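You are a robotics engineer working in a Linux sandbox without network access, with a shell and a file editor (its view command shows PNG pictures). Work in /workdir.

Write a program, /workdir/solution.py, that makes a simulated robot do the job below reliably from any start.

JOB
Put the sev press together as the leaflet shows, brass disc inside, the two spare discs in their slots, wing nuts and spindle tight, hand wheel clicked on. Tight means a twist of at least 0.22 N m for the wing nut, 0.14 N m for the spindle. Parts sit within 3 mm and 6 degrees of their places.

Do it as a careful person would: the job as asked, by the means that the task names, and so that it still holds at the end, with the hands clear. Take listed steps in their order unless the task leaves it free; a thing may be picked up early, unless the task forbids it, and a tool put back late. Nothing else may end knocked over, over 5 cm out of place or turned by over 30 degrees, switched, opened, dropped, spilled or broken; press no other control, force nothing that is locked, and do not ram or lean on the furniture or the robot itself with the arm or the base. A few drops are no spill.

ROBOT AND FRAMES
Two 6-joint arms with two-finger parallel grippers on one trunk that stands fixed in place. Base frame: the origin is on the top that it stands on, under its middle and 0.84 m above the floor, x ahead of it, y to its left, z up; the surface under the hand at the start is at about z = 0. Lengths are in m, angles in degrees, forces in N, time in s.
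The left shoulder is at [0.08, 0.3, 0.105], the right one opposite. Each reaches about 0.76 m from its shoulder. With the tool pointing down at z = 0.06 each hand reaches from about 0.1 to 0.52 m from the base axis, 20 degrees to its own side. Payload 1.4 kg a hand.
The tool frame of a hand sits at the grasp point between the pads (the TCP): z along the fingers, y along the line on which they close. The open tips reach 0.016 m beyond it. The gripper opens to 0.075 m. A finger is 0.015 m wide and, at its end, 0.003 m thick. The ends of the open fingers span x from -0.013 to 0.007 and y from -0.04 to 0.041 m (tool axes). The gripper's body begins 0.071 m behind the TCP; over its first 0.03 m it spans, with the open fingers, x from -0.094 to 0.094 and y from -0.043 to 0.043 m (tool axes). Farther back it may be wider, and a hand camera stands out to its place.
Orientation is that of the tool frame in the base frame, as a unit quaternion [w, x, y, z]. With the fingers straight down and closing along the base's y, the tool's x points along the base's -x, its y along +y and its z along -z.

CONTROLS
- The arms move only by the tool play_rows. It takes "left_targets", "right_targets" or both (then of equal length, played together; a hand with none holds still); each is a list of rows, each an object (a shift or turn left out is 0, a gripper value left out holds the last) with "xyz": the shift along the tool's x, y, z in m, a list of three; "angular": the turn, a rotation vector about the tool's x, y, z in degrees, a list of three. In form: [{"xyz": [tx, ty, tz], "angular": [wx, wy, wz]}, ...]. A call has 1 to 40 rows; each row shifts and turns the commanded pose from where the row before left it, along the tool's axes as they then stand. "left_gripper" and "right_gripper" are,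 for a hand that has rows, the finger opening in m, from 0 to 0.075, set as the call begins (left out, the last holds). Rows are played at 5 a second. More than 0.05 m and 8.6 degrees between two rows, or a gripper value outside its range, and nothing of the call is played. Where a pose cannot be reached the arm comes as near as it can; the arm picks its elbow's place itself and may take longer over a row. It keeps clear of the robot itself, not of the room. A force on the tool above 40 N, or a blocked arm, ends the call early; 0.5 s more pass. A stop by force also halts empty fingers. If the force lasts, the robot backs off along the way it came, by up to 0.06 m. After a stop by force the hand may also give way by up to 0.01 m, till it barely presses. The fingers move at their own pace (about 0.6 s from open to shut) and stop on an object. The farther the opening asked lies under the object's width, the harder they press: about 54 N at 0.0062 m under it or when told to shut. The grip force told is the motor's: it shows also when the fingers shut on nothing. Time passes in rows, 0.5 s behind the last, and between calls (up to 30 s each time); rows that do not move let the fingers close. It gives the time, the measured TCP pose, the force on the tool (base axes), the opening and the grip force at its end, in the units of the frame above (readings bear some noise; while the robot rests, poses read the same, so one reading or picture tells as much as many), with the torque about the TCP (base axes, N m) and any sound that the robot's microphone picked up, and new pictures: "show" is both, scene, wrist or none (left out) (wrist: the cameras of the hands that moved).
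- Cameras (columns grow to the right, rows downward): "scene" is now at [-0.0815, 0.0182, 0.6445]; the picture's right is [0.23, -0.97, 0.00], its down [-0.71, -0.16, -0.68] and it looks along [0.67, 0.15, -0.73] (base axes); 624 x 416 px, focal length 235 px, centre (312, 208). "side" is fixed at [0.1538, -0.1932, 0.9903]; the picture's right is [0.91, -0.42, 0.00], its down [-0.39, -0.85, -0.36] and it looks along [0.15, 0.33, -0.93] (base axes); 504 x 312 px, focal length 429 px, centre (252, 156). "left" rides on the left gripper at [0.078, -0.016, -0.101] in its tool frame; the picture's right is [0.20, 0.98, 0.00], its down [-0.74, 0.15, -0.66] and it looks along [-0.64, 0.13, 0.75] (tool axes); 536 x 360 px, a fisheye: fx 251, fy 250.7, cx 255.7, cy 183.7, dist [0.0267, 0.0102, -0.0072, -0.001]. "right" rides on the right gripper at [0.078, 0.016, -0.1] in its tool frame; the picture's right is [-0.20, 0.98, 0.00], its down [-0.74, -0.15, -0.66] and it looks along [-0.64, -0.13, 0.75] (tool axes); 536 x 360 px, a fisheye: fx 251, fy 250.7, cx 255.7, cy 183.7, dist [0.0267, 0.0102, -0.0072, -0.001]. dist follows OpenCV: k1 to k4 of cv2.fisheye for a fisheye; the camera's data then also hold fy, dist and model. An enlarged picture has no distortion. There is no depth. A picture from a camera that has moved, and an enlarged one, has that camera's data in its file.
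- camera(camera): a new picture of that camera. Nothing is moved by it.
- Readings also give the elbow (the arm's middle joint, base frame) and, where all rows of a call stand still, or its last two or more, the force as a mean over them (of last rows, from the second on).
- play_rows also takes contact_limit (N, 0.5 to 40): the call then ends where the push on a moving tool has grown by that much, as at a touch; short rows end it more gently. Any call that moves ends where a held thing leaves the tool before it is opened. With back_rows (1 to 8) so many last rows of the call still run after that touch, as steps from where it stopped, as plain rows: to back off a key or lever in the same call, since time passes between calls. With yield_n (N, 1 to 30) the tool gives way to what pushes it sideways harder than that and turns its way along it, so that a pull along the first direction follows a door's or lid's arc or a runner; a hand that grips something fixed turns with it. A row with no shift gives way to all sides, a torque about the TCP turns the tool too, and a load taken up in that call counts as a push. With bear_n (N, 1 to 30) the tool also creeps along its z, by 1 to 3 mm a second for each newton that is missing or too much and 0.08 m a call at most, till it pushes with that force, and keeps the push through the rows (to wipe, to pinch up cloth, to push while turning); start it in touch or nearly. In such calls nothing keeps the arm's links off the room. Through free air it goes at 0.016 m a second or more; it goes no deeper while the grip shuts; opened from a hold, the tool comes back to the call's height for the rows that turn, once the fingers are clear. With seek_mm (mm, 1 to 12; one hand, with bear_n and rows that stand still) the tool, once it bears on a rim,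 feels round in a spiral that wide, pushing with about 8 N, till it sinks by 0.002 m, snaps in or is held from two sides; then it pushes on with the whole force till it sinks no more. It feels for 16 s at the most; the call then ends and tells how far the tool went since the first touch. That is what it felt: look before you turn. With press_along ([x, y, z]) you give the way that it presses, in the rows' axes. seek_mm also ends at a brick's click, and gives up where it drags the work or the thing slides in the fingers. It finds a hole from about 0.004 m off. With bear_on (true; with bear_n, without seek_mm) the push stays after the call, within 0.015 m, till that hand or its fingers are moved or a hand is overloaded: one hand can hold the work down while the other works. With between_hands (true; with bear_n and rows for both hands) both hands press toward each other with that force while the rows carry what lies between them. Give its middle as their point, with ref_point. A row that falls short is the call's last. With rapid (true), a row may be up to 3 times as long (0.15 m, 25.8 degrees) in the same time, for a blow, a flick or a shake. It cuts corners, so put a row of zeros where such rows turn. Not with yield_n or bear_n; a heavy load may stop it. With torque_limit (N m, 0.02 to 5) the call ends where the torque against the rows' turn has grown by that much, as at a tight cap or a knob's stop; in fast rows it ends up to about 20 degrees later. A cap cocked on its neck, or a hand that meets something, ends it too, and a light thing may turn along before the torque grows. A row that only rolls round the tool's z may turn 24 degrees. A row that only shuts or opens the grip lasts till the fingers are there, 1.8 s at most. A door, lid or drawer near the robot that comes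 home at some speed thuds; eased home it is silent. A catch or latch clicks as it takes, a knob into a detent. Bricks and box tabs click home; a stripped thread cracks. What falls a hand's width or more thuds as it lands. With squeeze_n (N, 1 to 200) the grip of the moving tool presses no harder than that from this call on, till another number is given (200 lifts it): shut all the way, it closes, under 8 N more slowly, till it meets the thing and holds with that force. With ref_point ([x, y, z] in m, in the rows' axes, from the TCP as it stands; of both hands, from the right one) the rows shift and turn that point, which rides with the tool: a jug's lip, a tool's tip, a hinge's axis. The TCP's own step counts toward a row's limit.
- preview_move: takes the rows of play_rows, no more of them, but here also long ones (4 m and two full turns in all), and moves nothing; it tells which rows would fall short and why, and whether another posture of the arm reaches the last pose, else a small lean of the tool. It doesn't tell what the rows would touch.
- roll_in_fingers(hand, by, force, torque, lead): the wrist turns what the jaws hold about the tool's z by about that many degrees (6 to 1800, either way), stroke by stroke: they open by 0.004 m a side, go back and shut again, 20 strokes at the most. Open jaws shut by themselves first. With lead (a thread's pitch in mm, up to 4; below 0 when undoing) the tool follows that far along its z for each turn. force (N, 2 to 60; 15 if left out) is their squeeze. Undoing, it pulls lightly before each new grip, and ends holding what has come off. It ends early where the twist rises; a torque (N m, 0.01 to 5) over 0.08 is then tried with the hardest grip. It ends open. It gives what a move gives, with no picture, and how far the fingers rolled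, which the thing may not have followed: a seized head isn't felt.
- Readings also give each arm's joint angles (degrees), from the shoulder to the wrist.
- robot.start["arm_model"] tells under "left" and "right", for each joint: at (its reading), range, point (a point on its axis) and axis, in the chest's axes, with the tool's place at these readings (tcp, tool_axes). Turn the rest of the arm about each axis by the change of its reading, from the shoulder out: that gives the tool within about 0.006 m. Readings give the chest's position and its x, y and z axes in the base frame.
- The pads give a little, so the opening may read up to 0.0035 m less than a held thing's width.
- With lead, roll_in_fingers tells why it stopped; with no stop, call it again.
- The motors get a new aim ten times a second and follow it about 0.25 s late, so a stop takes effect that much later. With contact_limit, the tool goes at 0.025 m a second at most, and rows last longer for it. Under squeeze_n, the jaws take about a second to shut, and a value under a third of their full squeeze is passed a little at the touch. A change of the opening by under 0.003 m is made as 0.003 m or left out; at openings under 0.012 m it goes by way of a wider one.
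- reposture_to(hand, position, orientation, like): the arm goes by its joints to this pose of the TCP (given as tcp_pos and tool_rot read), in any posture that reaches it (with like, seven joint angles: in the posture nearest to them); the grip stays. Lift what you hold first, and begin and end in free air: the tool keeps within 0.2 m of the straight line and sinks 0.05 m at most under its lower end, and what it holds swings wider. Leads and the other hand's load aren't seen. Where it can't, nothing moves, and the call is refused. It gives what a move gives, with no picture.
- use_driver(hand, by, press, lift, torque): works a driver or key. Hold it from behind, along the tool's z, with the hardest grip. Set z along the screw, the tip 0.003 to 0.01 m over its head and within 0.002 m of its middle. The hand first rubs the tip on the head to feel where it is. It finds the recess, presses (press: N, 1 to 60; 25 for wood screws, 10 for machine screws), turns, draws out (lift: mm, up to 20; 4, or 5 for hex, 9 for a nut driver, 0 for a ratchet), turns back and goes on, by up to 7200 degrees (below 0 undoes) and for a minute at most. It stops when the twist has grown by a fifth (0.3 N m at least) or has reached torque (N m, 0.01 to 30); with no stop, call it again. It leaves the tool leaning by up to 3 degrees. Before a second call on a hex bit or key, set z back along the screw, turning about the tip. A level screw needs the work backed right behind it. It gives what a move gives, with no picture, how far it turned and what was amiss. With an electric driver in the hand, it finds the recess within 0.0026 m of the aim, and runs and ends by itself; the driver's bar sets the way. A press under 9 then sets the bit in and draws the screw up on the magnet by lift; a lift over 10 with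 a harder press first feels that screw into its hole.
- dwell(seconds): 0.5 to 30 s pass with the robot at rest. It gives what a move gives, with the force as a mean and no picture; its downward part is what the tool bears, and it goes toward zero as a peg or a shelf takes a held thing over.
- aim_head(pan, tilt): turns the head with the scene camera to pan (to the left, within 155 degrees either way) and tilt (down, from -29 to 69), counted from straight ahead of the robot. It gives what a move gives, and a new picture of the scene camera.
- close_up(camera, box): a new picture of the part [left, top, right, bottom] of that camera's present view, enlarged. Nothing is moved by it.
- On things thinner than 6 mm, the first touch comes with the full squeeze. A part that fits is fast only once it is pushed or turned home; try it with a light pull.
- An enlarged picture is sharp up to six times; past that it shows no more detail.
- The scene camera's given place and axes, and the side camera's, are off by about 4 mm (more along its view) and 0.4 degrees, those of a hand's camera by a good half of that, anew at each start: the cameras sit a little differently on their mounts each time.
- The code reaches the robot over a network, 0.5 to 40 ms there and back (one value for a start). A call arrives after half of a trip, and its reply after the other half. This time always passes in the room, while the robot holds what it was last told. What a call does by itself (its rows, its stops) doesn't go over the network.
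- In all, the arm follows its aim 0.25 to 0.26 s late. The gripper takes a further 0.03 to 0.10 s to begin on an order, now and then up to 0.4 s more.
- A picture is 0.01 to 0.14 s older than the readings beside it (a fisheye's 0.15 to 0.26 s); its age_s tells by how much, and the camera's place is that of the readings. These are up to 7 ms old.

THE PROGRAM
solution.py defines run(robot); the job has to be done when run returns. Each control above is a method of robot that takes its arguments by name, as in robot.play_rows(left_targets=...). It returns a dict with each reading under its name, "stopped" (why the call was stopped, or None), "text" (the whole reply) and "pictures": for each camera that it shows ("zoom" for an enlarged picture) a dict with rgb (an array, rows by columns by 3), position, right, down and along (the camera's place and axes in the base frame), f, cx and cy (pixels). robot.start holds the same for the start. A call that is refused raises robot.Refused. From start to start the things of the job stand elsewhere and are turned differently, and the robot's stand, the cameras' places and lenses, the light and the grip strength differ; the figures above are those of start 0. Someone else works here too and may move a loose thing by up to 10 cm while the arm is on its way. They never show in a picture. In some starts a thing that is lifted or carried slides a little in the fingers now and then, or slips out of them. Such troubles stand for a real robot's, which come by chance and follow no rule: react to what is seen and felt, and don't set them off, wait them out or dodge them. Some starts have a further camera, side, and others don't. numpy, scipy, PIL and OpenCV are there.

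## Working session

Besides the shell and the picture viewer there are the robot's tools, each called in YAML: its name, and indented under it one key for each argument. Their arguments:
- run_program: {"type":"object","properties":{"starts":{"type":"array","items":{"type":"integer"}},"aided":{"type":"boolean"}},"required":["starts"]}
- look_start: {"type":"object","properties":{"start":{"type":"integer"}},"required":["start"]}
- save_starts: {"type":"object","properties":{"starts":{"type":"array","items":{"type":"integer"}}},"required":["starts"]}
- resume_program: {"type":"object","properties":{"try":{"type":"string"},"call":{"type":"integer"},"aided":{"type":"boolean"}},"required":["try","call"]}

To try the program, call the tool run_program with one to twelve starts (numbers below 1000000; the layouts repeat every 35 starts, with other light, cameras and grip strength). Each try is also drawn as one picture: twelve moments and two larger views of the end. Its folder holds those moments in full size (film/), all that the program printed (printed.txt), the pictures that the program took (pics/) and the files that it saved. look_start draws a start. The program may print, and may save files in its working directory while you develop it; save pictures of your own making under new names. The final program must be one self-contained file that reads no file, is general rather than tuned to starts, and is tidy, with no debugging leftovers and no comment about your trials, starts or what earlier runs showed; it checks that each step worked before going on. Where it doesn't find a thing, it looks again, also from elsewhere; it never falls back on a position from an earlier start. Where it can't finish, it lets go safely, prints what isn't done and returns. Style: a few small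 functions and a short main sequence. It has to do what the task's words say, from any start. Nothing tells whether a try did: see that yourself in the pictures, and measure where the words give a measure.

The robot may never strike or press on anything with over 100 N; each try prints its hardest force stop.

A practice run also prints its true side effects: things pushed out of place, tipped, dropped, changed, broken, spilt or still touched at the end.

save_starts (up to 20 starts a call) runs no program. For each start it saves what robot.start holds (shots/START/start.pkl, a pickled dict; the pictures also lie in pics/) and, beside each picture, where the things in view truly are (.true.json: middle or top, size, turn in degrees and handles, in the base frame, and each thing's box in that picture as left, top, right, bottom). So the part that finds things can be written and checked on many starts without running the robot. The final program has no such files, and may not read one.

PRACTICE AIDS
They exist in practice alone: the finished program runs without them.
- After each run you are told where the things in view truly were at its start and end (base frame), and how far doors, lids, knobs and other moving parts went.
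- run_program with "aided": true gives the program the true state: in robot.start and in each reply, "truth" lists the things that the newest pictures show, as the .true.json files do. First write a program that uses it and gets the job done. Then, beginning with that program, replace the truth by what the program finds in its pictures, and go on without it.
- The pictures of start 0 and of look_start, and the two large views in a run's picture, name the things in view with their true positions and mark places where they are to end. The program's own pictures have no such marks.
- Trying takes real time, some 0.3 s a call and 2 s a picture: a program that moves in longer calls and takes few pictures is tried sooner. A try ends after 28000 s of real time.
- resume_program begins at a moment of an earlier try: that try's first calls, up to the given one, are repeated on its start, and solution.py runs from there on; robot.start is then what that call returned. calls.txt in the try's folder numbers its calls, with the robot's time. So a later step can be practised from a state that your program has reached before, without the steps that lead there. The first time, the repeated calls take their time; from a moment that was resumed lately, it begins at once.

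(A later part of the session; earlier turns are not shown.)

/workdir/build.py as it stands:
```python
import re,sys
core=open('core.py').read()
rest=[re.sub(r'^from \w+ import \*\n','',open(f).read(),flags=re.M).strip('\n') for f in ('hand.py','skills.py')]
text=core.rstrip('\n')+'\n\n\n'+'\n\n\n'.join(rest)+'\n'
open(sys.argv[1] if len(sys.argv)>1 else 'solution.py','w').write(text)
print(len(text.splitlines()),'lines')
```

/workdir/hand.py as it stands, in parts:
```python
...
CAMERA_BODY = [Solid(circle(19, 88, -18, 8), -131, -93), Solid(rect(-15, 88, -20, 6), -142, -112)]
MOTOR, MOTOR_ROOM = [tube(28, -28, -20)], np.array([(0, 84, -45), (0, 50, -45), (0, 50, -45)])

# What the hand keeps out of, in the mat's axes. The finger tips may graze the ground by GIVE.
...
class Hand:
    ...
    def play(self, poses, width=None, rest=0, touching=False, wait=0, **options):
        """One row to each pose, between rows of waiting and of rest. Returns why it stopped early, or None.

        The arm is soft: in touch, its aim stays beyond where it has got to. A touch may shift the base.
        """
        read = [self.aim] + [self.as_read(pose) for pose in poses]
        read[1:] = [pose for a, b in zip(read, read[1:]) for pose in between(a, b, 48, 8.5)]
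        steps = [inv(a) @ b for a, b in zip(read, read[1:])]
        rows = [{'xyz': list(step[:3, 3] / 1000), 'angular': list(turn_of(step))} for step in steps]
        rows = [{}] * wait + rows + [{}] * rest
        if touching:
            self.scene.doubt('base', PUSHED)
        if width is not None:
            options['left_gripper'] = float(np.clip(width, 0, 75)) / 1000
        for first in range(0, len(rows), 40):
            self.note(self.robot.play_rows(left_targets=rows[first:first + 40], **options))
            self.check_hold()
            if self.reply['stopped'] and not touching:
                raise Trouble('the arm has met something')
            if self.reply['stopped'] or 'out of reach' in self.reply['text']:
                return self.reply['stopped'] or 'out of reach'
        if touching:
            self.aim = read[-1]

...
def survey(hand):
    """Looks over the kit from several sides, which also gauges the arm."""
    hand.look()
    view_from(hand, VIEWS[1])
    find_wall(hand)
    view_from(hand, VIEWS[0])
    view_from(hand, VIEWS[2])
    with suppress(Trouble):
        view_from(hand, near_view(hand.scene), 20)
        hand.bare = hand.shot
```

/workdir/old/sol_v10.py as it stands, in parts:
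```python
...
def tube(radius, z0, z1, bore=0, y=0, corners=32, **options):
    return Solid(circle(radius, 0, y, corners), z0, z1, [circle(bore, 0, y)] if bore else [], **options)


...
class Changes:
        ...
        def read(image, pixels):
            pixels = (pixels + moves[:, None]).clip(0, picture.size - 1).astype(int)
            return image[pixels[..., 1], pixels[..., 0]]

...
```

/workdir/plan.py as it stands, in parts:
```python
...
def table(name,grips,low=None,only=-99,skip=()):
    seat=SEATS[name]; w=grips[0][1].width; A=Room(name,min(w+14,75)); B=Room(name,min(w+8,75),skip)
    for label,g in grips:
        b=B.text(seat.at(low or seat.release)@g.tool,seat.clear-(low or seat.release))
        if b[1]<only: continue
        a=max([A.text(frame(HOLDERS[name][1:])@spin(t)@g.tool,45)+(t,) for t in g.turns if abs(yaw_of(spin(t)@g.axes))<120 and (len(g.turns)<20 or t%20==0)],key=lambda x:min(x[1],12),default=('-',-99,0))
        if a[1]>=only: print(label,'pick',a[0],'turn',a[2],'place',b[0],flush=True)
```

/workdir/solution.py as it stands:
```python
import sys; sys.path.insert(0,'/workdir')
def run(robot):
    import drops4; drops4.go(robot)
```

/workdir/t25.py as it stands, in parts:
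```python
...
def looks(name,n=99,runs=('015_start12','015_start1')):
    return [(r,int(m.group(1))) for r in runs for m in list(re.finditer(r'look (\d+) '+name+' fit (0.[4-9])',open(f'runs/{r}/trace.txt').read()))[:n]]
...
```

```bash
cd /workdir && python - <<'E'
h=open('hand.py').read(); s=open('skills.py').read()
def sub(t,a,b):
    assert t.count(a)==1,(a,t.count(a)); return t.replace(a,b)
h=sub(h,"""MOTOR, MOTOR_ROOM = [tube(28, -28, -20)], np.array([(0, 84, -45), (0, 50, -45), (0, 50, -45)])
""","""# The underside of a wrist motor, and the room that the elbow and these motors need toward the wall and the table.
MOTOR, MOTOR_ROOM = [tube(28, -28, -20)], np.array([(0, 84, -45), (0, 50, -45), (0, 50, -45)])
""")
h=sub(h,"""        The arm is soft: in touch, its aim stays beyond where it has got to. A touch may shift the base.
""","""        The arm is soft: in touch, its aim stays beyond where it has got to. A touch may shift the base.
        A stop where no touch is meant ends the step.
""")
h=sub(h,'''    """Looks over the kit from several sides, which also gauges the arm."""''','''    """Looks over the kit from several sides, which also gauges the arm, and notes how the table before it looks."""''')
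open('hand.py','w').write(h)
E
python build.py && diff old/sol_v10.py solution.py; awk 'length>120' solution.py; python -m pyflakes solution.py 2>/dev/null; python -c "import solution"
```

```text
1651 lines
560c560,561
< MOTOR_ROOM = np.array([(0, 84, -45), (0, 50, -45), (0, 50, -45)])
---
> # The underside of a wrist motor, and the room that the elbow and these motors need toward the wall and the table.
> MOTOR, MOTOR_ROOM = [tube(28, -28, -20)], np.array([(0, 84, -45), (0, 50, -45), (0, 50, -45)])
630c631
<         self.heights = np.full((700, 700), -GIVE, np.float32)
---
>         self.motor, self.heights = cloud(MOTOR, 8), np.full((700, 700), -GIVE, np.float32)
636c637,638
<         self.draw([apply(self.to_mat, at_height(rect(-500, 1500, scene.wall - margin / 2, 1500), 900))])
---
>         wall, trunk = rect(-500, 1500, scene.wall - margin / 2, 1500), circle(40 + margin)
>         self.draw(apply(self.to_mat, at_height(outline, 900)) for outline in (wall, trunk))
662c664,665
<             if ((angles < low + 1.5).any() or (angles > high - 1.5).any() or not self.clear(motors + MOTOR_ROOM)
---
>             joints = np.concatenate([motors + MOTOR_ROOM, *(motors[1:, None] + self.motor)])
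>             if ((angles < low + 1.5).any() or (angles > high - 1.5).any() or not self.clear(joints)
705c708
<         self.lost, self.before = set(), {}
---
>         self.lost, self.before, self.bare, self.tried = set(), {}, None, []
744a748
>         A stop where no touch is meant ends the step.
757a762,763
>             if self.reply['stopped'] and not touching:
>                 raise Trouble('the arm has met something')
793,795c799,801
<         stopped = self.move(*route(self.scene, max(self.width, width or 0), goal), width=width, rest=1)
<         if stopped and (stopped != 'out of reach' or apart(self.pose, goal) > 20):
<             raise Trouble(stopped)
---
>         short = self.move(*route(self.scene, max(self.width, width or 0), goal), width=width, rest=1)
>         if short and apart(self.pose, goal) > 20:
>             raise Trouble('out of reach')
888a895,899
> def near_view(scene):
>     """The view of the bare table between the mat and the robot, in the mat's axes like the others."""
>     return inv(scene.pose('mat')) @ tool_pose((175, 160, 150), -50, 0)
> 
> 
895c906
<     """Looks over the kit from several sides, which also gauges the arm."""
---
>     """Looks over the kit from several sides, which also gauges the arm, and notes how the table before it looks."""
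900a912,914
>     with suppress(Trouble):
>         view_from(hand, near_view(hand.scene), 20)
>         hand.bare = hand.shot
948c962
<     + [Grip((0, 0, 14), 90, lean, 34.4, spot=(0, 11.5), period=180) for lean in LEANS],
---
>     + [Grip((0, 0, 14), yaw, lean, 34.4, spot=(1, 9), period=180) for yaw in (90, 71, 109) for lean in LEANS],
1032,1033c1046,1050
< def fallen_guesses(hand, name):
<     """The likeliest poses of a lost part, on the mat or up on the press, where the view has changed."""
---
> def fallen_guesses(hand, name, earlier, mounted):
>     """The likeliest poses of a lost part, on the ground or up on the press, where the view has changed.
> 
>     The parts that were mounted since the earlier shot don't count as a change.
>     """
1035,1037c1052,1054
<     fingers = scene.shape['fingers'], inv(scene.local['camera'])
<     vacated = scene.shape[name], inv(hand.shot[1]) @ frame(HOLDERS[name][1:])
<     changes = Changes(*hand.shot, *hand.before[name], [fingers, vacated])
---
>     known = [(scene.shape[body], inv(scene.pose('camera')) @ scene.pose(body)) for body in ('fingers', *mounted)]
>     vacated = [(scene.shape[part], inv(hand.shot[1]) @ frame(HOLDERS[part][1:])) for part in (name, *mounted)]
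>     changes = Changes(*hand.shot, *earlier, known + vacated)
1039,1042c1056,1061
<     for ray, level in product(changes.spots(scene.local[name][:3, 3], 4), (MAT_TOP, 22, 50, 78, 105, 130, 155)):
<         x, y, _ = changes.on_level(ray, level + 12)
<         if level == MAT_TOP or abs(x) < 70 and abs(y) < 90:
<             found += [changes.match(scene.shape[name], surface, frame((x, y, level)) @ pose) for pose in poses]
---
>     for ray in changes.spots(scene.local[name][:3, 3], 4):
>         ground = floor_at(name, frame(changes.on_level(ray, 20)))
>         for level in (ground, 22, 50, 78, 105, 130, 155):
>             x, y, _ = changes.on_level(ray, level + 12)
>             if level == ground or abs(x) < 70 and abs(y) < 90:
>                 found += [changes.match(scene.shape[name], surface, frame((x, y, level)) @ pose) for pose in poses]
1088,1089c1107,1108
< def find_lost(hand, name):
<     """Looks for a lost part from all views: in its holder, in its seat, standing elsewhere or fallen over."""
---
> def best_guess(hand, name, views, earlier, mounted=()):
>     """Looks for a lost part in its holder, in its seat, standing elsewhere or fallen over. Returns (fit, pose)."""
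1092c1111
<     for view in views_of(scene, name):
---
>     for view in views:
1095,1096c1114,1115
<         if view is VIEWS[0] and name in hand.before:
<             fallen = fallen_guesses(hand, name)
---
>         if earlier and not shots:
>             fallen = fallen_guesses(hand, name, earlier, mounted)
1101c1120,1130
<     _, fit, pose = max((weigh(name, pose, shots) for pose in poses), key=lambda result: result[0])
---
>     return max((weigh(name, pose, shots) for pose in poses), key=lambda result: result[0])[1:]
> 
> 
> def find_lost(hand, name):
>     """Looks for a lost part over the mat, and then on the table before it."""
>     scene = hand.scene
>     fit, pose = best_guess(hand, name, views_of(scene, name), hand.before.get(name))
>     if fit < SURE and hand.bare:
>         mounted = [part for part in HOLDERS if scene.parent[part] == 'base']
>         views = [frame(shift) @ near_view(scene) for shift in ((0, 0, 0), (40, 10, 0))]
>         fit, pose = best_guess(hand, name, views, hand.bare, mounted)
1169,1170c1198,1202
< def choose_grip(scene, name):
<     """A grip that serves both where the part is and at its seat, if possible the usual one: (grip, turn, seat)."""
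---
> def choose_grip(scene, name, tried=()):
>     """A grip that serves both where the part is and at its seat: (grip, turn, seat).
> 
>     The usual one comes first, then the spare ones that were tried least.
>     """
1173c1205
<     for grip, same in free_grips(scene, name, SPARE_GRIPS[kind_of(name)]):
---
>     for grip, same in sorted(free_grips(scene, name, SPARE_GRIPS[kind_of(name)]), key=lambda g: tried.count(g[0])):
1264c1296
<     choice = choose_grip(hand.scene, name)
---
>     choice = choose_grip(hand.scene, name, hand.tried)
1266a1299
>     hand.tried.append(choice[0])
1578c1611
<     hand.move(raised(hand.pose, -lowest), step=5, contact_limit=8)
---
>     hand.move(raised(hand.pose, -lowest), step=5, contact_limit=8, touching=True)
```

```bash
cd /workdir && grep -h "^#" runs/0{38,39,40,42,44,45}_start*/trace.txt | grep -E "stopped|RAISED" | awk '{w=$3; $1="";$2=""; s=$0; sub(/.*Tz[-0-9.]+/,"",s); gsub(/row [0-9]+/,"row N",s); print w, substr(s,1,75)}' | sort | uniq -c | sort -rn | head -30
```

```text
    122 twist  stopped in row N (left hand): the torque grew by the amount
     10 travel  RAISED stopped in row N (left hand): the held thing left the tool; the com
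      8 travel  RAISED the held thing left the tool
      4 twist  stopped in row N (left hand): the held thing left the tool;
      3 click_on  stopped in row N (left hand): the arm was blocked; the comma
      3 bring  RAISED stopped in row N (left hand): the held thing left the tool; the com
      1 click_on  stopped in row N (left hand): the arm was blocked; the comm
```

```bash
cd /workdir && cp solution.py old/sol_v11.py && cp core.py old/core_v11.py && cp hand.py old/hand_v11.py && cp skills.py old/skills_v11.py; head -5 solution.py
```

```text
"""Puts the sev press together with the left arm, guided by its hand camera.

Lengths are in mm and angles in degrees. Every part has a model of its edges.
One Kalman filter fits these models to the pictures; it tracks the parts
together with the errors of the joint readings and of the camera's mount.
```

run_program:
  starts: [82,83,84,85,86,87,88,89,90,91,92,93]

```text
start 82: the program ran to its end; ended at 1305 s after 1023 calls; force stops 0; side effects: none; picture: runs/046_start82/film.png
truly, at the start (base frame, m): press base middle [0.365, 0.19, 0.092], turned -90.0 degrees; catch bowl middle [0.255, 0.486, 0.021], turned -90.0 degrees; black spacer middle [0.34, 0.49, 0.033], turned -90.0 degrees; black spacer middle [0.339, 0.435, 0.033], turned -90.0 degrees; disc cradle middle [0.489, 0.424, 0.026], turned -90.0 degrees; brass sev disc middle [0.412, 0.494, 0.018], turned -90.0 degrees; steel star disc middle [0.416, 0.324, 0.033], turned 180.0 degrees; copper ribbon disc middle [0.416, 0.364, 0.033], turned 180.0 degrees; red sealing ring middle [0.411, 0.424, 0.018], turned -90.0 degrees; brass barrel middle [0.254, 0.386, 0.043], turned -90.0 degrees; piston middle [0.247, 0.309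, 0.035], turned -90.0 degrees; top bridge middle [0.488, 0.194, 0.025], turned -90.0 degrees; wing nut middle [0.246, 0.166, 0.018], turned 0.0 degrees; wing nut middle [0.245, 0.116, 0.018], turned 0.0 degrees; spindle middle [0.339, 0.375, 0.039], turned -90.0 degrees; black hand wheel middle [0.246, 0.233, 0.02], turned -90.0 degrees
truly, at the end (base frame, m): press base middle [0.364, 0.189, 0.092], turned -91.0 degrees; catch bowl middle [0.373, 0.189, 0.035], turned 129.0 degrees; black spacer middle [0.373, 0.25, 0.047], turned 170.0 degrees; black spacer middle [0.372, 0.126, 0.047], turned -126.0 degrees; disc cradle middle [0.373, 0.188, 0.081], turned -91.0 degrees; brass sev disc middle [0.373, 0.189, 0.079], turned 90.0 degrees; steel star disc middle [0.324, 0.22, 0.048], turned 89.0 degrees; copper ribbon disc middle [0.323, 0.155, 0.048], turned 89.0 degrees; red sealing ring middle [0.373, 0.189, 0.083], turned -180.0 degrees; brass barrel middle [0.372, 0.189, 0.119], turned -133.0 degrees; top bridge middle [0.372, 0.188, 0.164], turned -91.0 degrees; wing nut middle [0.373, 0.25, 0.173], turned -24.0 degrees; wing nut middle [0.371, 0.126, 0.173], turned -41.0 degrees; spindle middle [0.372, 0.188, 0.173], turned -91.0 degrees; black hand wheel middle [0.372, 0.188, 0.203], turned -90.0 degrees; trivet middle [0.51, -0.385, 0.009], turned -82.0 degrees
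cradle: it has slipped from the fingers
spindle: it has slipped from the fingers
The press is put together.

start 83: the program ran to its end; ended at 1210 s after 1008 calls; force stops 0; side effects: none; picture: runs/046_start83/film.png
truly, at the start (base frame, m): press base middle [0.337, 0.175, 0.092], turned -90.0 degrees; catch bowl middle [0.228, 0.471, 0.021], turned -90.0 degrees; black spacer middle [0.313, 0.475, 0.033], turned -90.0 degrees; black spacer middle [0.312, 0.42, 0.033], turned -90.0 degrees; disc cradle middle [0.462, 0.409, 0.026], turned -90.0 degrees; brass sev disc middle [0.385, 0.479, 0.018], turned -90.0 degrees; steel star disc middle [0.388, 0.309, 0.033], turned 180.0 degrees; copper ribbon disc middle [0.388, 0.349, 0.033], turned 179.0 degrees; red sealing ring middle [0.384, 0.409, 0.018], turned -90.0 degrees; brass barrel middle [0.227, 0.371, 0.043], turned -90.0 degrees; piston middle [0.219, 0.294, 0.035], turned -90.0 degrees; top bridge middle [0.46, 0.179, 0.025], turned -90.0 degrees; wing nut middle [0.218, 0.151, 0.018], turned 0.0 degrees; wing nut middle [0.217, 0.101, 0.018], turned 0.0 degrees; spindle middle [0.312, 0.36, 0.039], turned -90.0 degrees; black hand wheel middle [0.218, 0.218, 0.02], turned -90.0 degrees
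truly, at the end (base frame, m): press base middle [0.337, 0.173, 0.092], turned -91.0 degrees; catch bowl middle [0.346, 0.173, 0.035], turned 131.0 degrees; black spacer middle [0.346, 0.235, 0.047], turned -176.0 degrees; black spacer middle [0.345, 0.111, 0.047], turned -128.0 degrees; disc cradle middle [0.346, 0.173, 0.081], turned -91.0 degrees; brass sev disc middle [0.345, 0.174, 0.079], turned 100.0 degrees; steel star disc middle [0.297, 0.205, 0.048], turned 89.0 degrees; copper ribbon disc middle [0.295, 0.141, 0.048], turned 89.0 degrees; red sealing ring middle [0.346, 0.174, 0.083], turned 180.0 degrees; brass barrel middle [0.346, 0.173, 0.119], turned -122.0 degrees; piston middle [0.346, 0.173, 0.108], turned -164.0 degrees; top bridge middle [0.345, 0.172, 0.164], turned -91.0 degrees; wing nut middle [0.346, 0.235, 0.173], turned -25.0 degrees; wing nut middle [0.344, 0.111, 0.173], turned -49.0 degrees; spindle middle [0.345, 0.172, 0.173], turned -91.0 degrees; black hand wheel middle [0.345, 0.172, 0.203], turned -136.0 degrees
The press is put together.

start 84: the program ran to its end; ended at 348 s after 271 calls; force stops 0; side effects: none; picture: runs/046_start84/film.png
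truly, at the start (base frame, m): press base middle [0.358, 0.175, 0.092], turned -87.0 degrees; catch bowl middle [0.232, 0.464, 0.021], turned -87.0 degrees; black spacer middle [0.317, 0.473, 0.033], turned -87.0 degrees; black spacer middle [0.319, 0.418, 0.033], turned -87.0 degrees; disc cradle middle [0.47, 0.415, 0.026], turned -87.0 degrees; brass sev disc middle [0.388, 0.481, 0.018], turned -87.0 degrees; steel star disc middle [0.401, 0.312, 0.033], turned -177.0 degrees; copper ribbon disc middle [0.399, 0.352, 0.033], turned -177.0 degrees; red sealing ring middle [0.392, 0.412, 0.018], turned -87.0 degrees; brass barrel middle [0.237, 0.364, 0.043], turned -87.0 degrees; piston middle [0.234, 0.287, 0.035], turned -87.0 degrees; top bridge middle [0.481, 0.186, 0.025], turned -87.0 degrees; wing nut middle [0.241, 0.144, 0.018], turned 3.0 degrees; wing nut middle [0.243, 0.094, 0.018], turned 3.0 degrees; spindle middle [0.322, 0.358, 0.039], turned -87.0 degrees; black hand wheel middle [0.237, 0.211, 0.02], turned -87.0 degrees
truly, at the end (base frame, m): press base middle [0.358, 0.175, 0.092], turned -87.0 degrees; catch bowl middle [0.365, 0.176, 0.035], turned 133.0 degrees; black spacer middle [0.364, 0.237, 0.047], turned 174.0 degrees; black spacer middle [0.37, 0.114, 0.047], turned -115.0 degrees; disc cradle middle [0.451, 0.384, 0.023], turned -86.0 degrees; brass sev disc middle [0.388, 0.481, 0.018], turned -87.0 degrees; steel star disc middle [0.316, 0.203, 0.048], turned 93.0 degrees; copper ribbon disc middle [0.319, 0.14, 0.048], turned 93.0 degrees; red sealing ring middle [0.392, 0.412, 0.018], turned -87.0 degrees; brass barrel middle [0.237, 0.364, 0.043], turned -87.0 degrees; piston middle [0.234, 0.287, 0.035], turned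 -87.0 degrees; top bridge middle [0.481, 0.186, 0.025], turned -87.0 degrees; wing nut middle [0.241, 0.144, 0.018], turned 3.0 degrees; wing nut middle [0.243, 0.094, 0.018], turned 3.0 degrees; spindle middle [0.322, 0.358, 0.039], turned -87.0 degrees; black hand wheel middle [0.237, 0.211, 0.02], turned -87.0 degrees
cradle: it has slipped from the fingers
cradle: no room to take the cradle
cradle: no room to take the cradle
cradle: no room to take the cradle
cradle: no room to take the cradle
Stopped: no room to take the cradle.
Not done: cradle, brass disc, ring, barrel, piston, bridge, first nut, second nut, spindle, wheel

start 85: the program ran to its end; ended at 1293 s after 967 calls; force stops 0; side effects: none; picture: runs/046_start85/film.png
truly, at the start (base frame, m): press base middle [0.348, 0.189, 0.092], turned -91.0 degrees; catch bowl middle [0.24, 0.485, 0.021], turned -91.0 degrees; black spacer middle [0.325, 0.489, 0.033], turned -91.0 degrees; black spacer middle [0.324, 0.434, 0.033], turned -91.0 degrees; disc cradle middle [0.474, 0.423, 0.026], turned -91.0 degrees; brass sev disc middle [0.397, 0.494, 0.018], turned -91.0 degrees; steel star disc middle [0.4, 0.324, 0.033], turned 179.0 degrees; copper ribbon disc middle [0.4, 0.364, 0.033], turned 179.0 degrees; red sealing ring middle [0.396, 0.424, 0.018], turned -91.0 degrees; brass barrel middle [0.239, 0.385, 0.043], turned -91.0 degrees; piston middle [0.231, 0.308, 0.035], turned -91.0 degrees; top bridge middle [0.472, 0.193, 0.025], turned -91.0 degrees; wing nut middle [0.229, 0.165, 0.018], turned -1.0 degrees; wing nut middle [0.229, 0.115, 0.018], turned -1.0 degrees; spindle middle [0.323, 0.374, 0.039], turned -91.0 degrees; black hand wheel middle [0.23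, 0.232, 0.02], turned -91.0 degrees
truly, at the end (base frame, m): press base middle [0.348, 0.187, 0.092], turned -91.0 degrees; catch bowl middle [0.356, 0.189, 0.035], turned 131.0 degrees; black spacer middle [0.356, 0.249, 0.047], turned -167.0 degrees; black spacer middle [0.354, 0.126, 0.047], turned -121.0 degrees; disc cradle middle [0.356, 0.187, 0.081], turned -91.0 degrees; brass sev disc middle [0.357, 0.187, 0.079], turned 98.0 degrees; steel star disc middle [0.307, 0.219, 0.048], turned 89.0 degrees; copper ribbon disc middle [0.306, 0.155, 0.048], turned 89.0 degrees; red sealing ring middle [0.356, 0.187, 0.083], turned 178.0 degrees; brass barrel middle [0.356, 0.187, 0.119], turned -130.0 degrees; piston middle [0.356, 0.187, 0.108], turned -161.0 degrees; top bridge middle [0.356, 0.187, 0.164], turned -91.0 degrees; wing nut middle [0.357, 0.249, 0.173], turned -26.0 degrees; wing nut middle [0.355, 0.125, 0.173], turned -44.0 degrees; spindle middle [0.356, 0.187, 0.173], turned -91.0 degrees; black hand wheel middle [0.356, 0.187, 0.203], turned -136.0 degrees
cradle: it has slipped from the fingers
The press is put together.

start 86: the program ran to its end; ended at 1249 s after 977 calls; force stops 0; side effects: none; picture: runs/046_start86/film.png
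truly, at the start (base frame, m): press base middle [0.351, 0.187, 0.092], turned -89.0 degrees; catch bowl middle [0.234, 0.48, 0.021], turned -89.0 degrees; black spacer middle [0.319, 0.486, 0.033], turned -89.0 degrees; black spacer middle [0.32, 0.431, 0.033], turned -89.0 degrees; disc cradle middle [0.47, 0.423, 0.026], turned -89.0 degrees; brass sev disc middle [0.391, 0.492, 0.018], turned -89.0 degrees; steel star disc middle [0.399, 0.322, 0.033], turned -179.0 degrees; copper ribbon disc middle [0.398, 0.362, 0.033], turned -179.0 degrees; red sealing ring middle [0.392, 0.422, 0.018], turned -89.0 degrees; brass barrel middle [0.236, 0.38, 0.043], turned -89.0 degrees; piston middle [0.23, 0.303, 0.035], turned -89.0 degrees; top bridge middle [0.474, 0.194, 0.025], turned -89.0 degrees; wing nut middle [0.232, 0.16, 0.018], turned 1.0 degrees; wing nut middle [0.233, 0.11, 0.018], turned 1.0 degrees; spindle middle [0.321, 0.371, 0.039], turned -89.0 degrees; black hand wheel middle [0.231, 0.227, 0.02], turned -89.0 degrees
truly, at the end (base frame, m): press base middle [0.35, 0.185, 0.092], turned -90.0 degrees; catch bowl middle [0.36, 0.185, 0.035], turned 131.0 degrees; black spacer middle [0.358, 0.247, 0.047], turned 171.0 degrees; black spacer middle [0.359, 0.123, 0.047], turned -120.0 degrees; disc cradle middle [0.359, 0.185, 0.081], turned -90.0 degrees; brass sev disc middle [0.359, 0.185, 0.079], turned 99.0 degrees; steel star disc middle [0.309, 0.217, 0.048], turned 90.0 degrees; copper ribbon disc middle [0.31, 0.151, 0.048], turned 90.0 degrees; red sealing ring middle [0.359, 0.185, 0.083], turned -177.0 degrees; brass barrel middle [0.358, 0.185, 0.119], turned -128.0 degrees; piston middle [0.359, 0.185, 0.108], turned -159.0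 degrees; top bridge middle [0.359, 0.186, 0.164], turned -90.0 degrees; wing nut middle [0.358, 0.247, 0.173], turned -20.0 degrees; wing nut middle [0.359, 0.123, 0.173], turned -44.0 degrees; spindle middle [0.359, 0.186, 0.173], turned -90.0 degrees; black hand wheel middle [0.359, 0.186, 0.203], turned -135.0 degrees
The press is put together.

start 87: the program ran to its end; ended at 1186 s after 974 calls; force stops 0; side effects: none; picture: runs/046_start87/film.png
truly, at the start (base frame, m): press base middle [0.36, 0.132, 0.092], turned -87.0 degrees; catch bowl middle [0.231, 0.42, 0.021], turned -87.0 degrees; black spacer middle [0.316, 0.43, 0.033], turned -87.0 degrees; black spacer middle [0.319, 0.375, 0.033], turned -87.0 degrees; disc cradle middle [0.47, 0.373, 0.026], turned -87.0 degrees; brass sev disc middle [0.388, 0.439, 0.018], turned -87.0 degrees; steel star disc middle [0.402, 0.269, 0.033], turned -177.0 degrees; copper ribbon disc middle [0.4, 0.309, 0.033], turned -177.0 degrees; red sealing ring middle [0.392, 0.369, 0.018], turned -87.0 degrees; brass barrel middle [0.237, 0.32, 0.043], turned -87.0 degrees; piston middle [0.235, 0.243, 0.035], turned -87.0 degrees; top bridge middle [0.483, 0.144, 0.025], turned -87.0 degrees; wing nut middle [0.243, 0.1, 0.018], turned 3.0 degrees; wing nut middle [0.245, 0.05, 0.018], turned 3.0 degrees; spindle middle [0.323, 0.315, 0.039], turned -87.0 degrees; black hand wheel middle [0.239, 0.167, 0.02], turned -87.0 degrees
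truly, at the end (base frame, m): press base middle [0.36, 0.13, 0.092], turned -87.0 degrees; catch bowl middle [0.368, 0.129, 0.035], turned 133.0 degrees; black spacer middle [0.365, 0.192, 0.047], turned 174.0 degrees; black spacer middle [0.371, 0.069, 0.047], turned -119.0 degrees; disc cradle middle [0.368, 0.131, 0.081], turned -87.0 degrees; brass sev disc middle [0.368, 0.132, 0.079], turned 101.0 degrees; steel star disc middle [0.317, 0.16, 0.048], turned 92.0 degrees; copper ribbon disc middle [0.32, 0.096, 0.048], turned 93.0 degrees; red sealing ring middle [0.368, 0.132, 0.083], turned -178.0 degrees; brass barrel middle [0.368, 0.131, 0.119], turned -147.0 degrees; piston middle [0.368, 0.133, 0.108], turned -127.0 degrees; top bridge middle [0.368, 0.131, 0.164], turned -87.0 degrees; wing nut middle [0.365, 0.193, 0.173], turned -28.0 degrees; wing nut middle [0.371, 0.069, 0.173], turned -40.0 degrees; spindle middle [0.368, 0.131, 0.173], turned -88.0 degrees; black hand wheel middle [0.368, 0.131, 0.203], turned -132.0 degrees
The press is put together.

start 88: the program ran to its end; ended at 1140 s after 921 calls; force stops 0; side effects: none; picture: runs/046_start88/film.png
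truly, at the start (base frame, m): press base middle [0.344, 0.135, 0.092], turned -88.0 degrees; catch bowl middle [0.224, 0.427, 0.021], turned -88.0 degrees; black spacer middle [0.309, 0.435, 0.033], turned -88.0 degrees; black spacer middle [0.31, 0.38, 0.033], turned -88.0 degrees; disc cradle middle [0.46, 0.374, 0.026], turned -88.0 degrees; brass sev disc middle [0.38, 0.442, 0.018], turned -88.0 degrees; steel star disc middle [0.39, 0.272, 0.033], turned -178.0 degrees; copper ribbon disc middle [0.389, 0.312, 0.033], turned -178.0 degrees; red sealing ring middle [0.382, 0.372, 0.018], turned -88.0 degrees; brass barrel middle [0.227, 0.327, 0.043], turned -88.0 degrees; piston middle [0.222, 0.25, 0.035], turned -88.0 degrees; top bridge middle [0.467, 0.144, 0.025], turned -88.0 degrees; wing nut middle [0.226, 0.107, 0.018], turned 2.0 degrees; wing nut middle [0.227, 0.057, 0.018], turned 2.0 degrees; spindle middle [0.312, 0.32, 0.039], turned -88.0 degrees; black hand wheel middle [0.224, 0.174, 0.02], turned -88.0 degrees
truly, at the end (base frame, m): press base middle [0.344, 0.134, 0.092], turned -89.0 degrees; catch bowl middle [0.352, 0.134, 0.035], turned 130.0 degrees; black spacer middle [0.35, 0.196, 0.047], turned 173.0 degrees; black spacer middle [0.353, 0.072, 0.047], turned -120.0 degrees; disc cradle middle [0.352, 0.135, 0.081], turned -89.0 degrees; brass sev disc middle [0.352, 0.134, 0.079], turned 100.0 degrees; steel star disc middle [0.302, 0.164, 0.048], turned 91.0 degrees; copper ribbon disc middle [0.303, 0.099, 0.047], turned 91.0 degrees; red sealing ring middle [0.352, 0.135, 0.083], turned -178.0 degrees; brass barrel middle [0.352, 0.135, 0.119], turned -101.0 degrees; piston middle [0.352, 0.136, 0.108], turned -140.0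 degrees; top bridge middle [0.352, 0.135, 0.164], turned -89.0 degrees; wing nut middle [0.35, 0.196, 0.173], turned -24.0 degrees; wing nut middle [0.353, 0.072, 0.173], turned -42.0 degrees; spindle middle [0.352, 0.135, 0.173], turned -89.0 degrees; black hand wheel middle [0.352, 0.135, 0.203], turned -134.0 degrees
The press is put together.

start 89: the program ran to its end; ended at 1280 s after 954 calls; force stops 0; side effects: none; picture: runs/046_start89/film.png
truly, at the start (base frame, m): press base middle [0.341, 0.06, 0.092], turned -89.0 degrees; catch bowl middle [0.224, 0.353, 0.021], turned -89.0 degrees; black spacer middle [0.309, 0.36, 0.033], turned -89.0 degrees; black spacer middle [0.31, 0.305, 0.033], turned -89.0 degrees; disc cradle middle [0.46, 0.297, 0.026], turned -89.0 degrees; brass sev disc middle [0.381, 0.366, 0.018], turned -89.0 degrees; steel star disc middle [0.389, 0.196, 0.033], turned -179.0 degrees; copper ribbon disc middle [0.388, 0.236, 0.033], turned -179.0 degrees; red sealing ring middle [0.382, 0.296, 0.018], turned -89.0 degrees; brass barrel middle [0.226, 0.253, 0.043], turned -89.0 degrees; piston middle [0.22, 0.176, 0.035], turned -89.0 degrees; top bridge middle [0.464, 0.067, 0.025], turned -89.0 degrees; wing nut middle [0.223, 0.033, 0.018], turned 1.0 degrees; wing nut middle [0.223, -0.017, 0.018], turned 1.0 degrees; spindle middle [0.311, 0.245, 0.039], turned -89.0 degrees; black hand wheel middle [0.221, 0.1, 0.02], turned -89.0 degrees
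truly, at the end (base frame, m): press base middle [0.34, 0.059, 0.092], turned -89.0 degrees; catch bowl middle [0.35, 0.059, 0.035], turned 130.0 degrees; black spacer middle [0.348, 0.12, 0.047], turned -114.0 degrees; black spacer middle [0.349, -0.004, 0.047], turned -118.0 degrees; disc cradle middle [0.348, 0.06, 0.081], turned -89.0 degrees; brass sev disc middle [0.348, 0.06, 0.079], turned 100.0 degrees; steel star disc middle [0.299, 0.089, 0.048], turned 90.0 degrees; copper ribbon disc middle [0.3, 0.027, 0.048], turned 91.0 degrees; red sealing ring middle [0.348, 0.06, 0.083], turned 180.0 degrees; brass barrel middle [0.349, 0.06, 0.119], turned -127.0 degrees; piston middle [0.348, 0.06, 0.108], turned -158.0 degrees; top bridge middle [0.349, 0.058, 0.164], turned -90.0 degrees; wing nut middle [0.348, 0.121, 0.173], turned -22.0 degrees; wing nut middle [0.349, -0.003, 0.173], turned -41.0 degrees; spindle middle [0.349, 0.058, 0.173], turned -90.0 degrees; black hand wheel middle [0.349, 0.058, 0.203], turned -134.0 degrees
bridge: it has slipped from the fingers
The press is put together.

start 90: the program ran to its end; ended at 1139 s after 960 calls; force stops 0; side effects: none; picture: runs/046_start90/film.png
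truly, at the start (base frame, m): press base middle [0.369, 0.171, 0.092], turned -88.0 degrees; catch bowl middle [0.248, 0.463, 0.021], turned -88.0 degrees; black spacer middle [0.333, 0.47, 0.033], turned -88.0 degrees; black spacer middle [0.335, 0.415, 0.033], turned -88.0 degrees; disc cradle middle [0.485, 0.409, 0.026], turned -88.0 degrees; brass sev disc middle [0.405, 0.477, 0.018], turned -88.0 degrees; steel star disc middle [0.415, 0.307, 0.033], turned -178.0 degrees; copper ribbon disc middle [0.414, 0.347, 0.033], turned -178.0 degrees; red sealing ring middle [0.407, 0.407, 0.018], turned -88.0 degrees; brass barrel middle [0.251, 0.363, 0.043], turned -88.0 degrees; piston middle [0.247, 0.285, 0.035], turned -88.0 degrees; top bridge middle [0.492, 0.18, 0.025], turned -88.0 degrees; wing nut middle [0.251, 0.142, 0.018], turned 2.0 degrees; wing nut middle [0.252, 0.093, 0.018], turned 2.0 degrees; spindle middle [0.337, 0.355, 0.039], turned -88.0 degrees; black hand wheel middle [0.249, 0.209, 0.02], turned -88.0 degrees
truly, at the end (base frame, m): press base middle [0.369, 0.17, 0.092], turned -89.0 degrees; catch bowl middle [0.378, 0.17, 0.035], turned 132.0 degrees; black spacer middle [0.376, 0.232, 0.047], turned 172.0 degrees; black spacer middle [0.379, 0.108, 0.047], turned -119.0 degrees; disc cradle middle [0.377, 0.17, 0.081], turned -89.0 degrees; brass sev disc middle [0.377, 0.171, 0.079], turned 100.0 degrees; steel star disc middle [0.327, 0.2, 0.048], turned 91.0 degrees; copper ribbon disc middle [0.328, 0.135, 0.047], turned 91.0 degrees; red sealing ring middle [0.377, 0.17, 0.083], turned -177.0 degrees; brass barrel middle [0.377, 0.17, 0.119], turned -129.0 degrees; piston middle [0.376, 0.17, 0.108], turned -149.0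 degrees; top bridge middle [0.378, 0.17, 0.164], turned -89.0 degrees; wing nut middle [0.375, 0.232, 0.173], turned -21.0 degrees; wing nut middle [0.378, 0.108, 0.173], turned -43.0 degrees; spindle middle [0.378, 0.17, 0.173], turned -89.0 degrees; black hand wheel middle [0.378, 0.17, 0.203], turned -134.0 degrees
cradle: the fingers have missed the cradle
The press is put together.

start 91: the program ran to its end; ended at 1257 s after 1018 calls; force stops 0; side effects: none; picture: runs/046_start91/film.png
truly, at the start (base frame, m): press base middle [0.356, 0.11, 0.092], turned -92.0 degrees; catch bowl middle [0.257, 0.409, 0.021], turned -92.0 degrees; black spacer middle [0.342, 0.41, 0.033], turned -92.0 degrees; black spacer middle [0.34, 0.356, 0.033], turned -92.0 degrees; disc cradle middle [0.489, 0.339, 0.026], turned -92.0 degrees; brass sev disc middle [0.414, 0.412, 0.018], turned -92.0 degrees; steel star disc middle [0.412, 0.242, 0.033], turned 177.0 degrees; copper ribbon disc middle [0.414, 0.282, 0.033], turned 177.0 degrees; red sealing ring middle [0.411, 0.342, 0.018], turned -92.0 degrees; brass barrel middle [0.253, 0.309, 0.043], turned -92.0 degrees; piston middle [0.242, 0.233, 0.035], turned -92.0 degrees; top bridge middle [0.479, 0.109, 0.025], turned -92.0 degrees; wing nut middle [0.236, 0.09, 0.018], turned -2.0 degrees; wing nut middle [0.234, 0.04, 0.018], turned -2.0 degrees; spindle middle [0.337, 0.296, 0.039], turned -92.0 degrees; black hand wheel middle [0.239, 0.157, 0.02], turned -92.0 degrees
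truly, at the end (base frame, m): press base middle [0.356, 0.108, 0.092], turned -93.0 degrees; catch bowl middle [0.366, 0.108, 0.035], turned 127.0 degrees; black spacer middle [0.366, 0.17, 0.047], turned -133.0 degrees; black spacer middle [0.361, 0.046, 0.047], turned -122.0 degrees; disc cradle middle [0.364, 0.108, 0.081], turned -93.0 degrees; steel star disc middle [0.316, 0.142, 0.048], turned 87.0 degrees; copper ribbon disc middle [0.313, 0.079, 0.047], turned 87.0 degrees; red sealing ring middle [0.364, 0.108, 0.083], turned 0.0 degrees; brass barrel middle [0.365, 0.107, 0.119], turned -140.0 degrees; piston middle [0.364, 0.108, 0.108], turned -133.0 degrees; top bridge middle [0.364, 0.108, 0.164], turned -93.0 degrees; wing nut middle [0.367, 0.17, 0.173], turned -22.0 degrees; wing nut middle [0.361, 0.046, 0.173], turned -48.0 degrees; spindle middle [0.364, 0.108, 0.173], turned -92.0 degrees; black hand wheel middle [0.364, 0.108, 0.203], turned -138.0 degrees; steel raisin bowl middle [0.26, -0.295, 0.02], turned -90.0 degrees
cradle: the fingers have missed the cradle
barrel: the base is not where it was thought to be
The press is put together.

start 92: the program ran to its end; ended at 1179 s after 959 calls; force stops 0; side effects: none; picture: runs/046_start92/film.png
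truly, at the start (base frame, m): press base middle [0.366, 0.158, 0.092], turned -88.0 degrees; catch bowl middle [0.244, 0.449, 0.021], turned -88.0 degrees; black spacer middle [0.329, 0.457, 0.033], turned -88.0 degrees; black spacer middle [0.331, 0.402, 0.033], turned -88.0 degrees; disc cradle middle [0.481, 0.397, 0.026], turned -88.0 degrees; brass sev disc middle [0.401, 0.465, 0.018], turned -88.0 degrees; steel star disc middle [0.412, 0.295, 0.033], turned -178.0 degrees; copper ribbon disc middle [0.41, 0.335, 0.033], turned -178.0 degrees; red sealing ring middle [0.403, 0.395, 0.018], turned -88.0 degrees; brass barrel middle [0.248, 0.35, 0.043], turned -88.0 degrees; piston middle [0.243, 0.272, 0.035], turned -88.0 degrees; top bridge middle [0.489, 0.168, 0.025], turned -88.0 degrees; wing nut middle [0.248, 0.129, 0.018], turned 2.0 degrees; wing nut middle [0.25, 0.079, 0.018], turned 2.0 degrees; spindle middle [0.333, 0.342, 0.039], turned -88.0 degrees; black hand wheel middle [0.246, 0.196, 0.02], turned -88.0 degrees
truly, at the end (base frame, m): press base middle [0.366, 0.157, 0.092], turned -89.0 degrees; catch bowl middle [0.376, 0.159, 0.035], turned 134.0 degrees; black spacer middle [0.373, 0.219, 0.047], turned -130.0 degrees; black spacer middle [0.376, 0.095, 0.047], turned -118.0 degrees; disc cradle middle [0.375, 0.157, 0.081], turned -88.0 degrees; brass sev disc middle [0.374, 0.158, 0.079], turned 102.0 degrees; steel star disc middle [0.324, 0.187, 0.048], turned 91.0 degrees; copper ribbon disc middle [0.326, 0.123, 0.048], turned 91.0 degrees; brass barrel middle [0.375, 0.157, 0.119], turned -109.0 degrees; piston middle [0.374, 0.157, 0.108], turned -141.0 degrees; top bridge middle [0.373, 0.158, 0.164], turned -89.0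 degrees; wing nut middle [0.373, 0.219, 0.173], turned -25.0 degrees; wing nut middle [0.376, 0.095, 0.173], turned -44.0 degrees; spindle middle [0.373, 0.158, 0.173], turned -89.0 degrees; black hand wheel middle [0.373, 0.158, 0.203], turned -133.0 degrees; steel cashew bowl middle [0.27, -0.355, 0.02], turned -90.0 degrees
wheel: the wheel is not where it was thought to be
The press is put together.

start 93: the program ran to its end; ended at 1267 s after 1039 calls; force stops 0; side effects: none; picture: runs/046_start93/film.png
truly, at the start (base frame, m): press base middle [0.342, 0.168, 0.092], turned -92.0 degrees; catch bowl middle [0.242, 0.467, 0.021], turned -92.0 degrees; black spacer middle [0.327, 0.469, 0.033], turned -92.0 degrees; black spacer middle [0.325, 0.414, 0.033], turned -92.0 degrees; disc cradle middle [0.474, 0.398, 0.026], turned -92.0 degrees; brass sev disc middle [0.399, 0.471, 0.018], turned -92.0 degrees; steel star disc middle [0.397, 0.301, 0.033], turned 178.0 degrees; copper ribbon disc middle [0.399, 0.341, 0.033], turned 178.0 degrees; red sealing ring middle [0.396, 0.401, 0.018], turned -92.0 degrees; brass barrel middle [0.238, 0.367, 0.043], turned -92.0 degrees; piston middle [0.228, 0.291, 0.035], turned -92.0 degrees; top bridge middle [0.466, 0.169, 0.025], turned -92.0 degrees; wing nut middle [0.223, 0.148, 0.018], turned -2.0 degrees; wing nut middle [0.221, 0.098, 0.018], turned -2.0 degrees; spindle middle [0.322, 0.354, 0.039], turned -92.0 degrees; black hand wheel middle [0.225, 0.215, 0.02], turned -92.0 degrees
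truly, at the end (base frame, m): press base middle [0.342, 0.167, 0.092], turned -93.0 degrees; catch bowl middle [0.351, 0.166, 0.035], turned 127.0 degrees; black spacer middle [0.353, 0.229, 0.047], turned 166.0 degrees; black spacer middle [0.348, 0.104, 0.047], turned -124.0 degrees; disc cradle middle [0.35, 0.166, 0.081], turned -93.0 degrees; steel star disc middle [0.303, 0.202, 0.048], turned -93.0 degrees; copper ribbon disc middle [0.3, 0.138, 0.048], turned 88.0 degrees; brass barrel middle [0.35, 0.167, 0.119], turned -133.0 degrees; piston middle [0.35, 0.168, 0.108], turned -153.0 degrees; top bridge middle [0.35, 0.167, 0.164], turned -93.0 degrees; wing nut middle [0.353, 0.228, 0.173], turned -29.0 degrees; wing nut middle [0.347, 0.104, 0.173], turned -44.0 degrees; spindle middle [0.35, 0.167, 0.173], turned -92.0 degrees; black hand wheel middle [0.35, 0.167, 0.203], turned -138.0 degrees; steel cashew bowl middle [0.27, -0.355, 0.02], turned -90.0 degrees; trivet middle [0.51, -0.385, 0.009], turned -82.0 degrees
star disc: the star disc does not sit right
The press is put together.
```

```bash
cd /workdir; ls runs/046_start93/pics | wc -l; ls runs/046_start93/pics | sed -n '1,6p'; sed -n '25,110p' runs/046_start93/calls.txt | awk '{printf "%s:%s:%s ", $1,$2,$4}'; ls runs/046_start93/film
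```

```text
856
000_left.json
000_left.png
000_right.json
000_right.png
000_scene.json
000_scene.png
25:21.8:play_rows 26:23.8:play_rows 27:23.8:camera 28:23.8:close_up 29:25.4:play_rows 30:31.0:play_rows 31:31.0:camera 32:31.0:close_up 33:31.0:close_up 34:32.0:play_rows 35:32.8:play_rows 36:33.5:play_rows 37:34.4:play_rows 38:34.4:camera 39:34.5:close_up 40:34.5:close_up 41:35.5:play_rows 42:36.2:play_rows 43:37.0:play_rows 44:39.1:play_rows 45:40.0:play_rows 46:40.7:play_rows 47:42.4:play_rows 48:43.9:play_rows 49:43.9:camera 50:43.9:close_up 51:47.5:play_rows 52:47.5:camera 53:49.8:play_rows 54:49.8:camera 55:49.8:close_up 56:51.3:play_rows 57:51.3:camera 58:51.3:close_up 59:52.2:play_rows 60:52.9:play_rows 61:53.6:play_rows 62:54.4:play_rows 63:55.1:play_rows 64:55.8:play_rows 65:57.9:play_rows 66:58.0:camera 67:58.0:close_up 68:59.5:play_rows 69:64.1:play_rows 70:64.2:camera 71:64.2:close_up 72:64.2:close_up 73:65.3:play_rows 74:66.0:play_rows 75:66.7:play_rows 76:67.5:play_rows 77:67.5:camera 78:67.5:close_up 79:67.6:close_up 80:68.7:play_rows 81:69.4:play_rows 82:71.3:play_rows 83:72.2:play_rows 84:73.0:play_rows 85:74.1:play_rows 86:75.6:play_rows 87:75.6:camera 88:75.6:close_up 89:79.2:play_rows 90:79.2:camera 91:79.4:camera 92:79.5:close_up 93:81.6:play_rows 94:81.6:camera 95:81.8:camera 96:81.8:close_up 97:84.9:play_rows 98:84.9:camera 99:85.1:camera 100:85.1:close_up 101:87.7:play_rows 102:87.7:camera 103:88.9:play_rows 104:88.9:camera 105:101.0:camera 106:101.0:close_up 107:101.1:close_up 108:101.1:close_up 109:101.2:close_up 110:102.9:play_rows 00_0s.png
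01_36s.png
02_82s.png
03_149s.png
04_211s.png
05_298s.png
06_454s.png
07_634s.png
08_784s.png
09_919s.png
10_1138s.png
11_1267s.png
```

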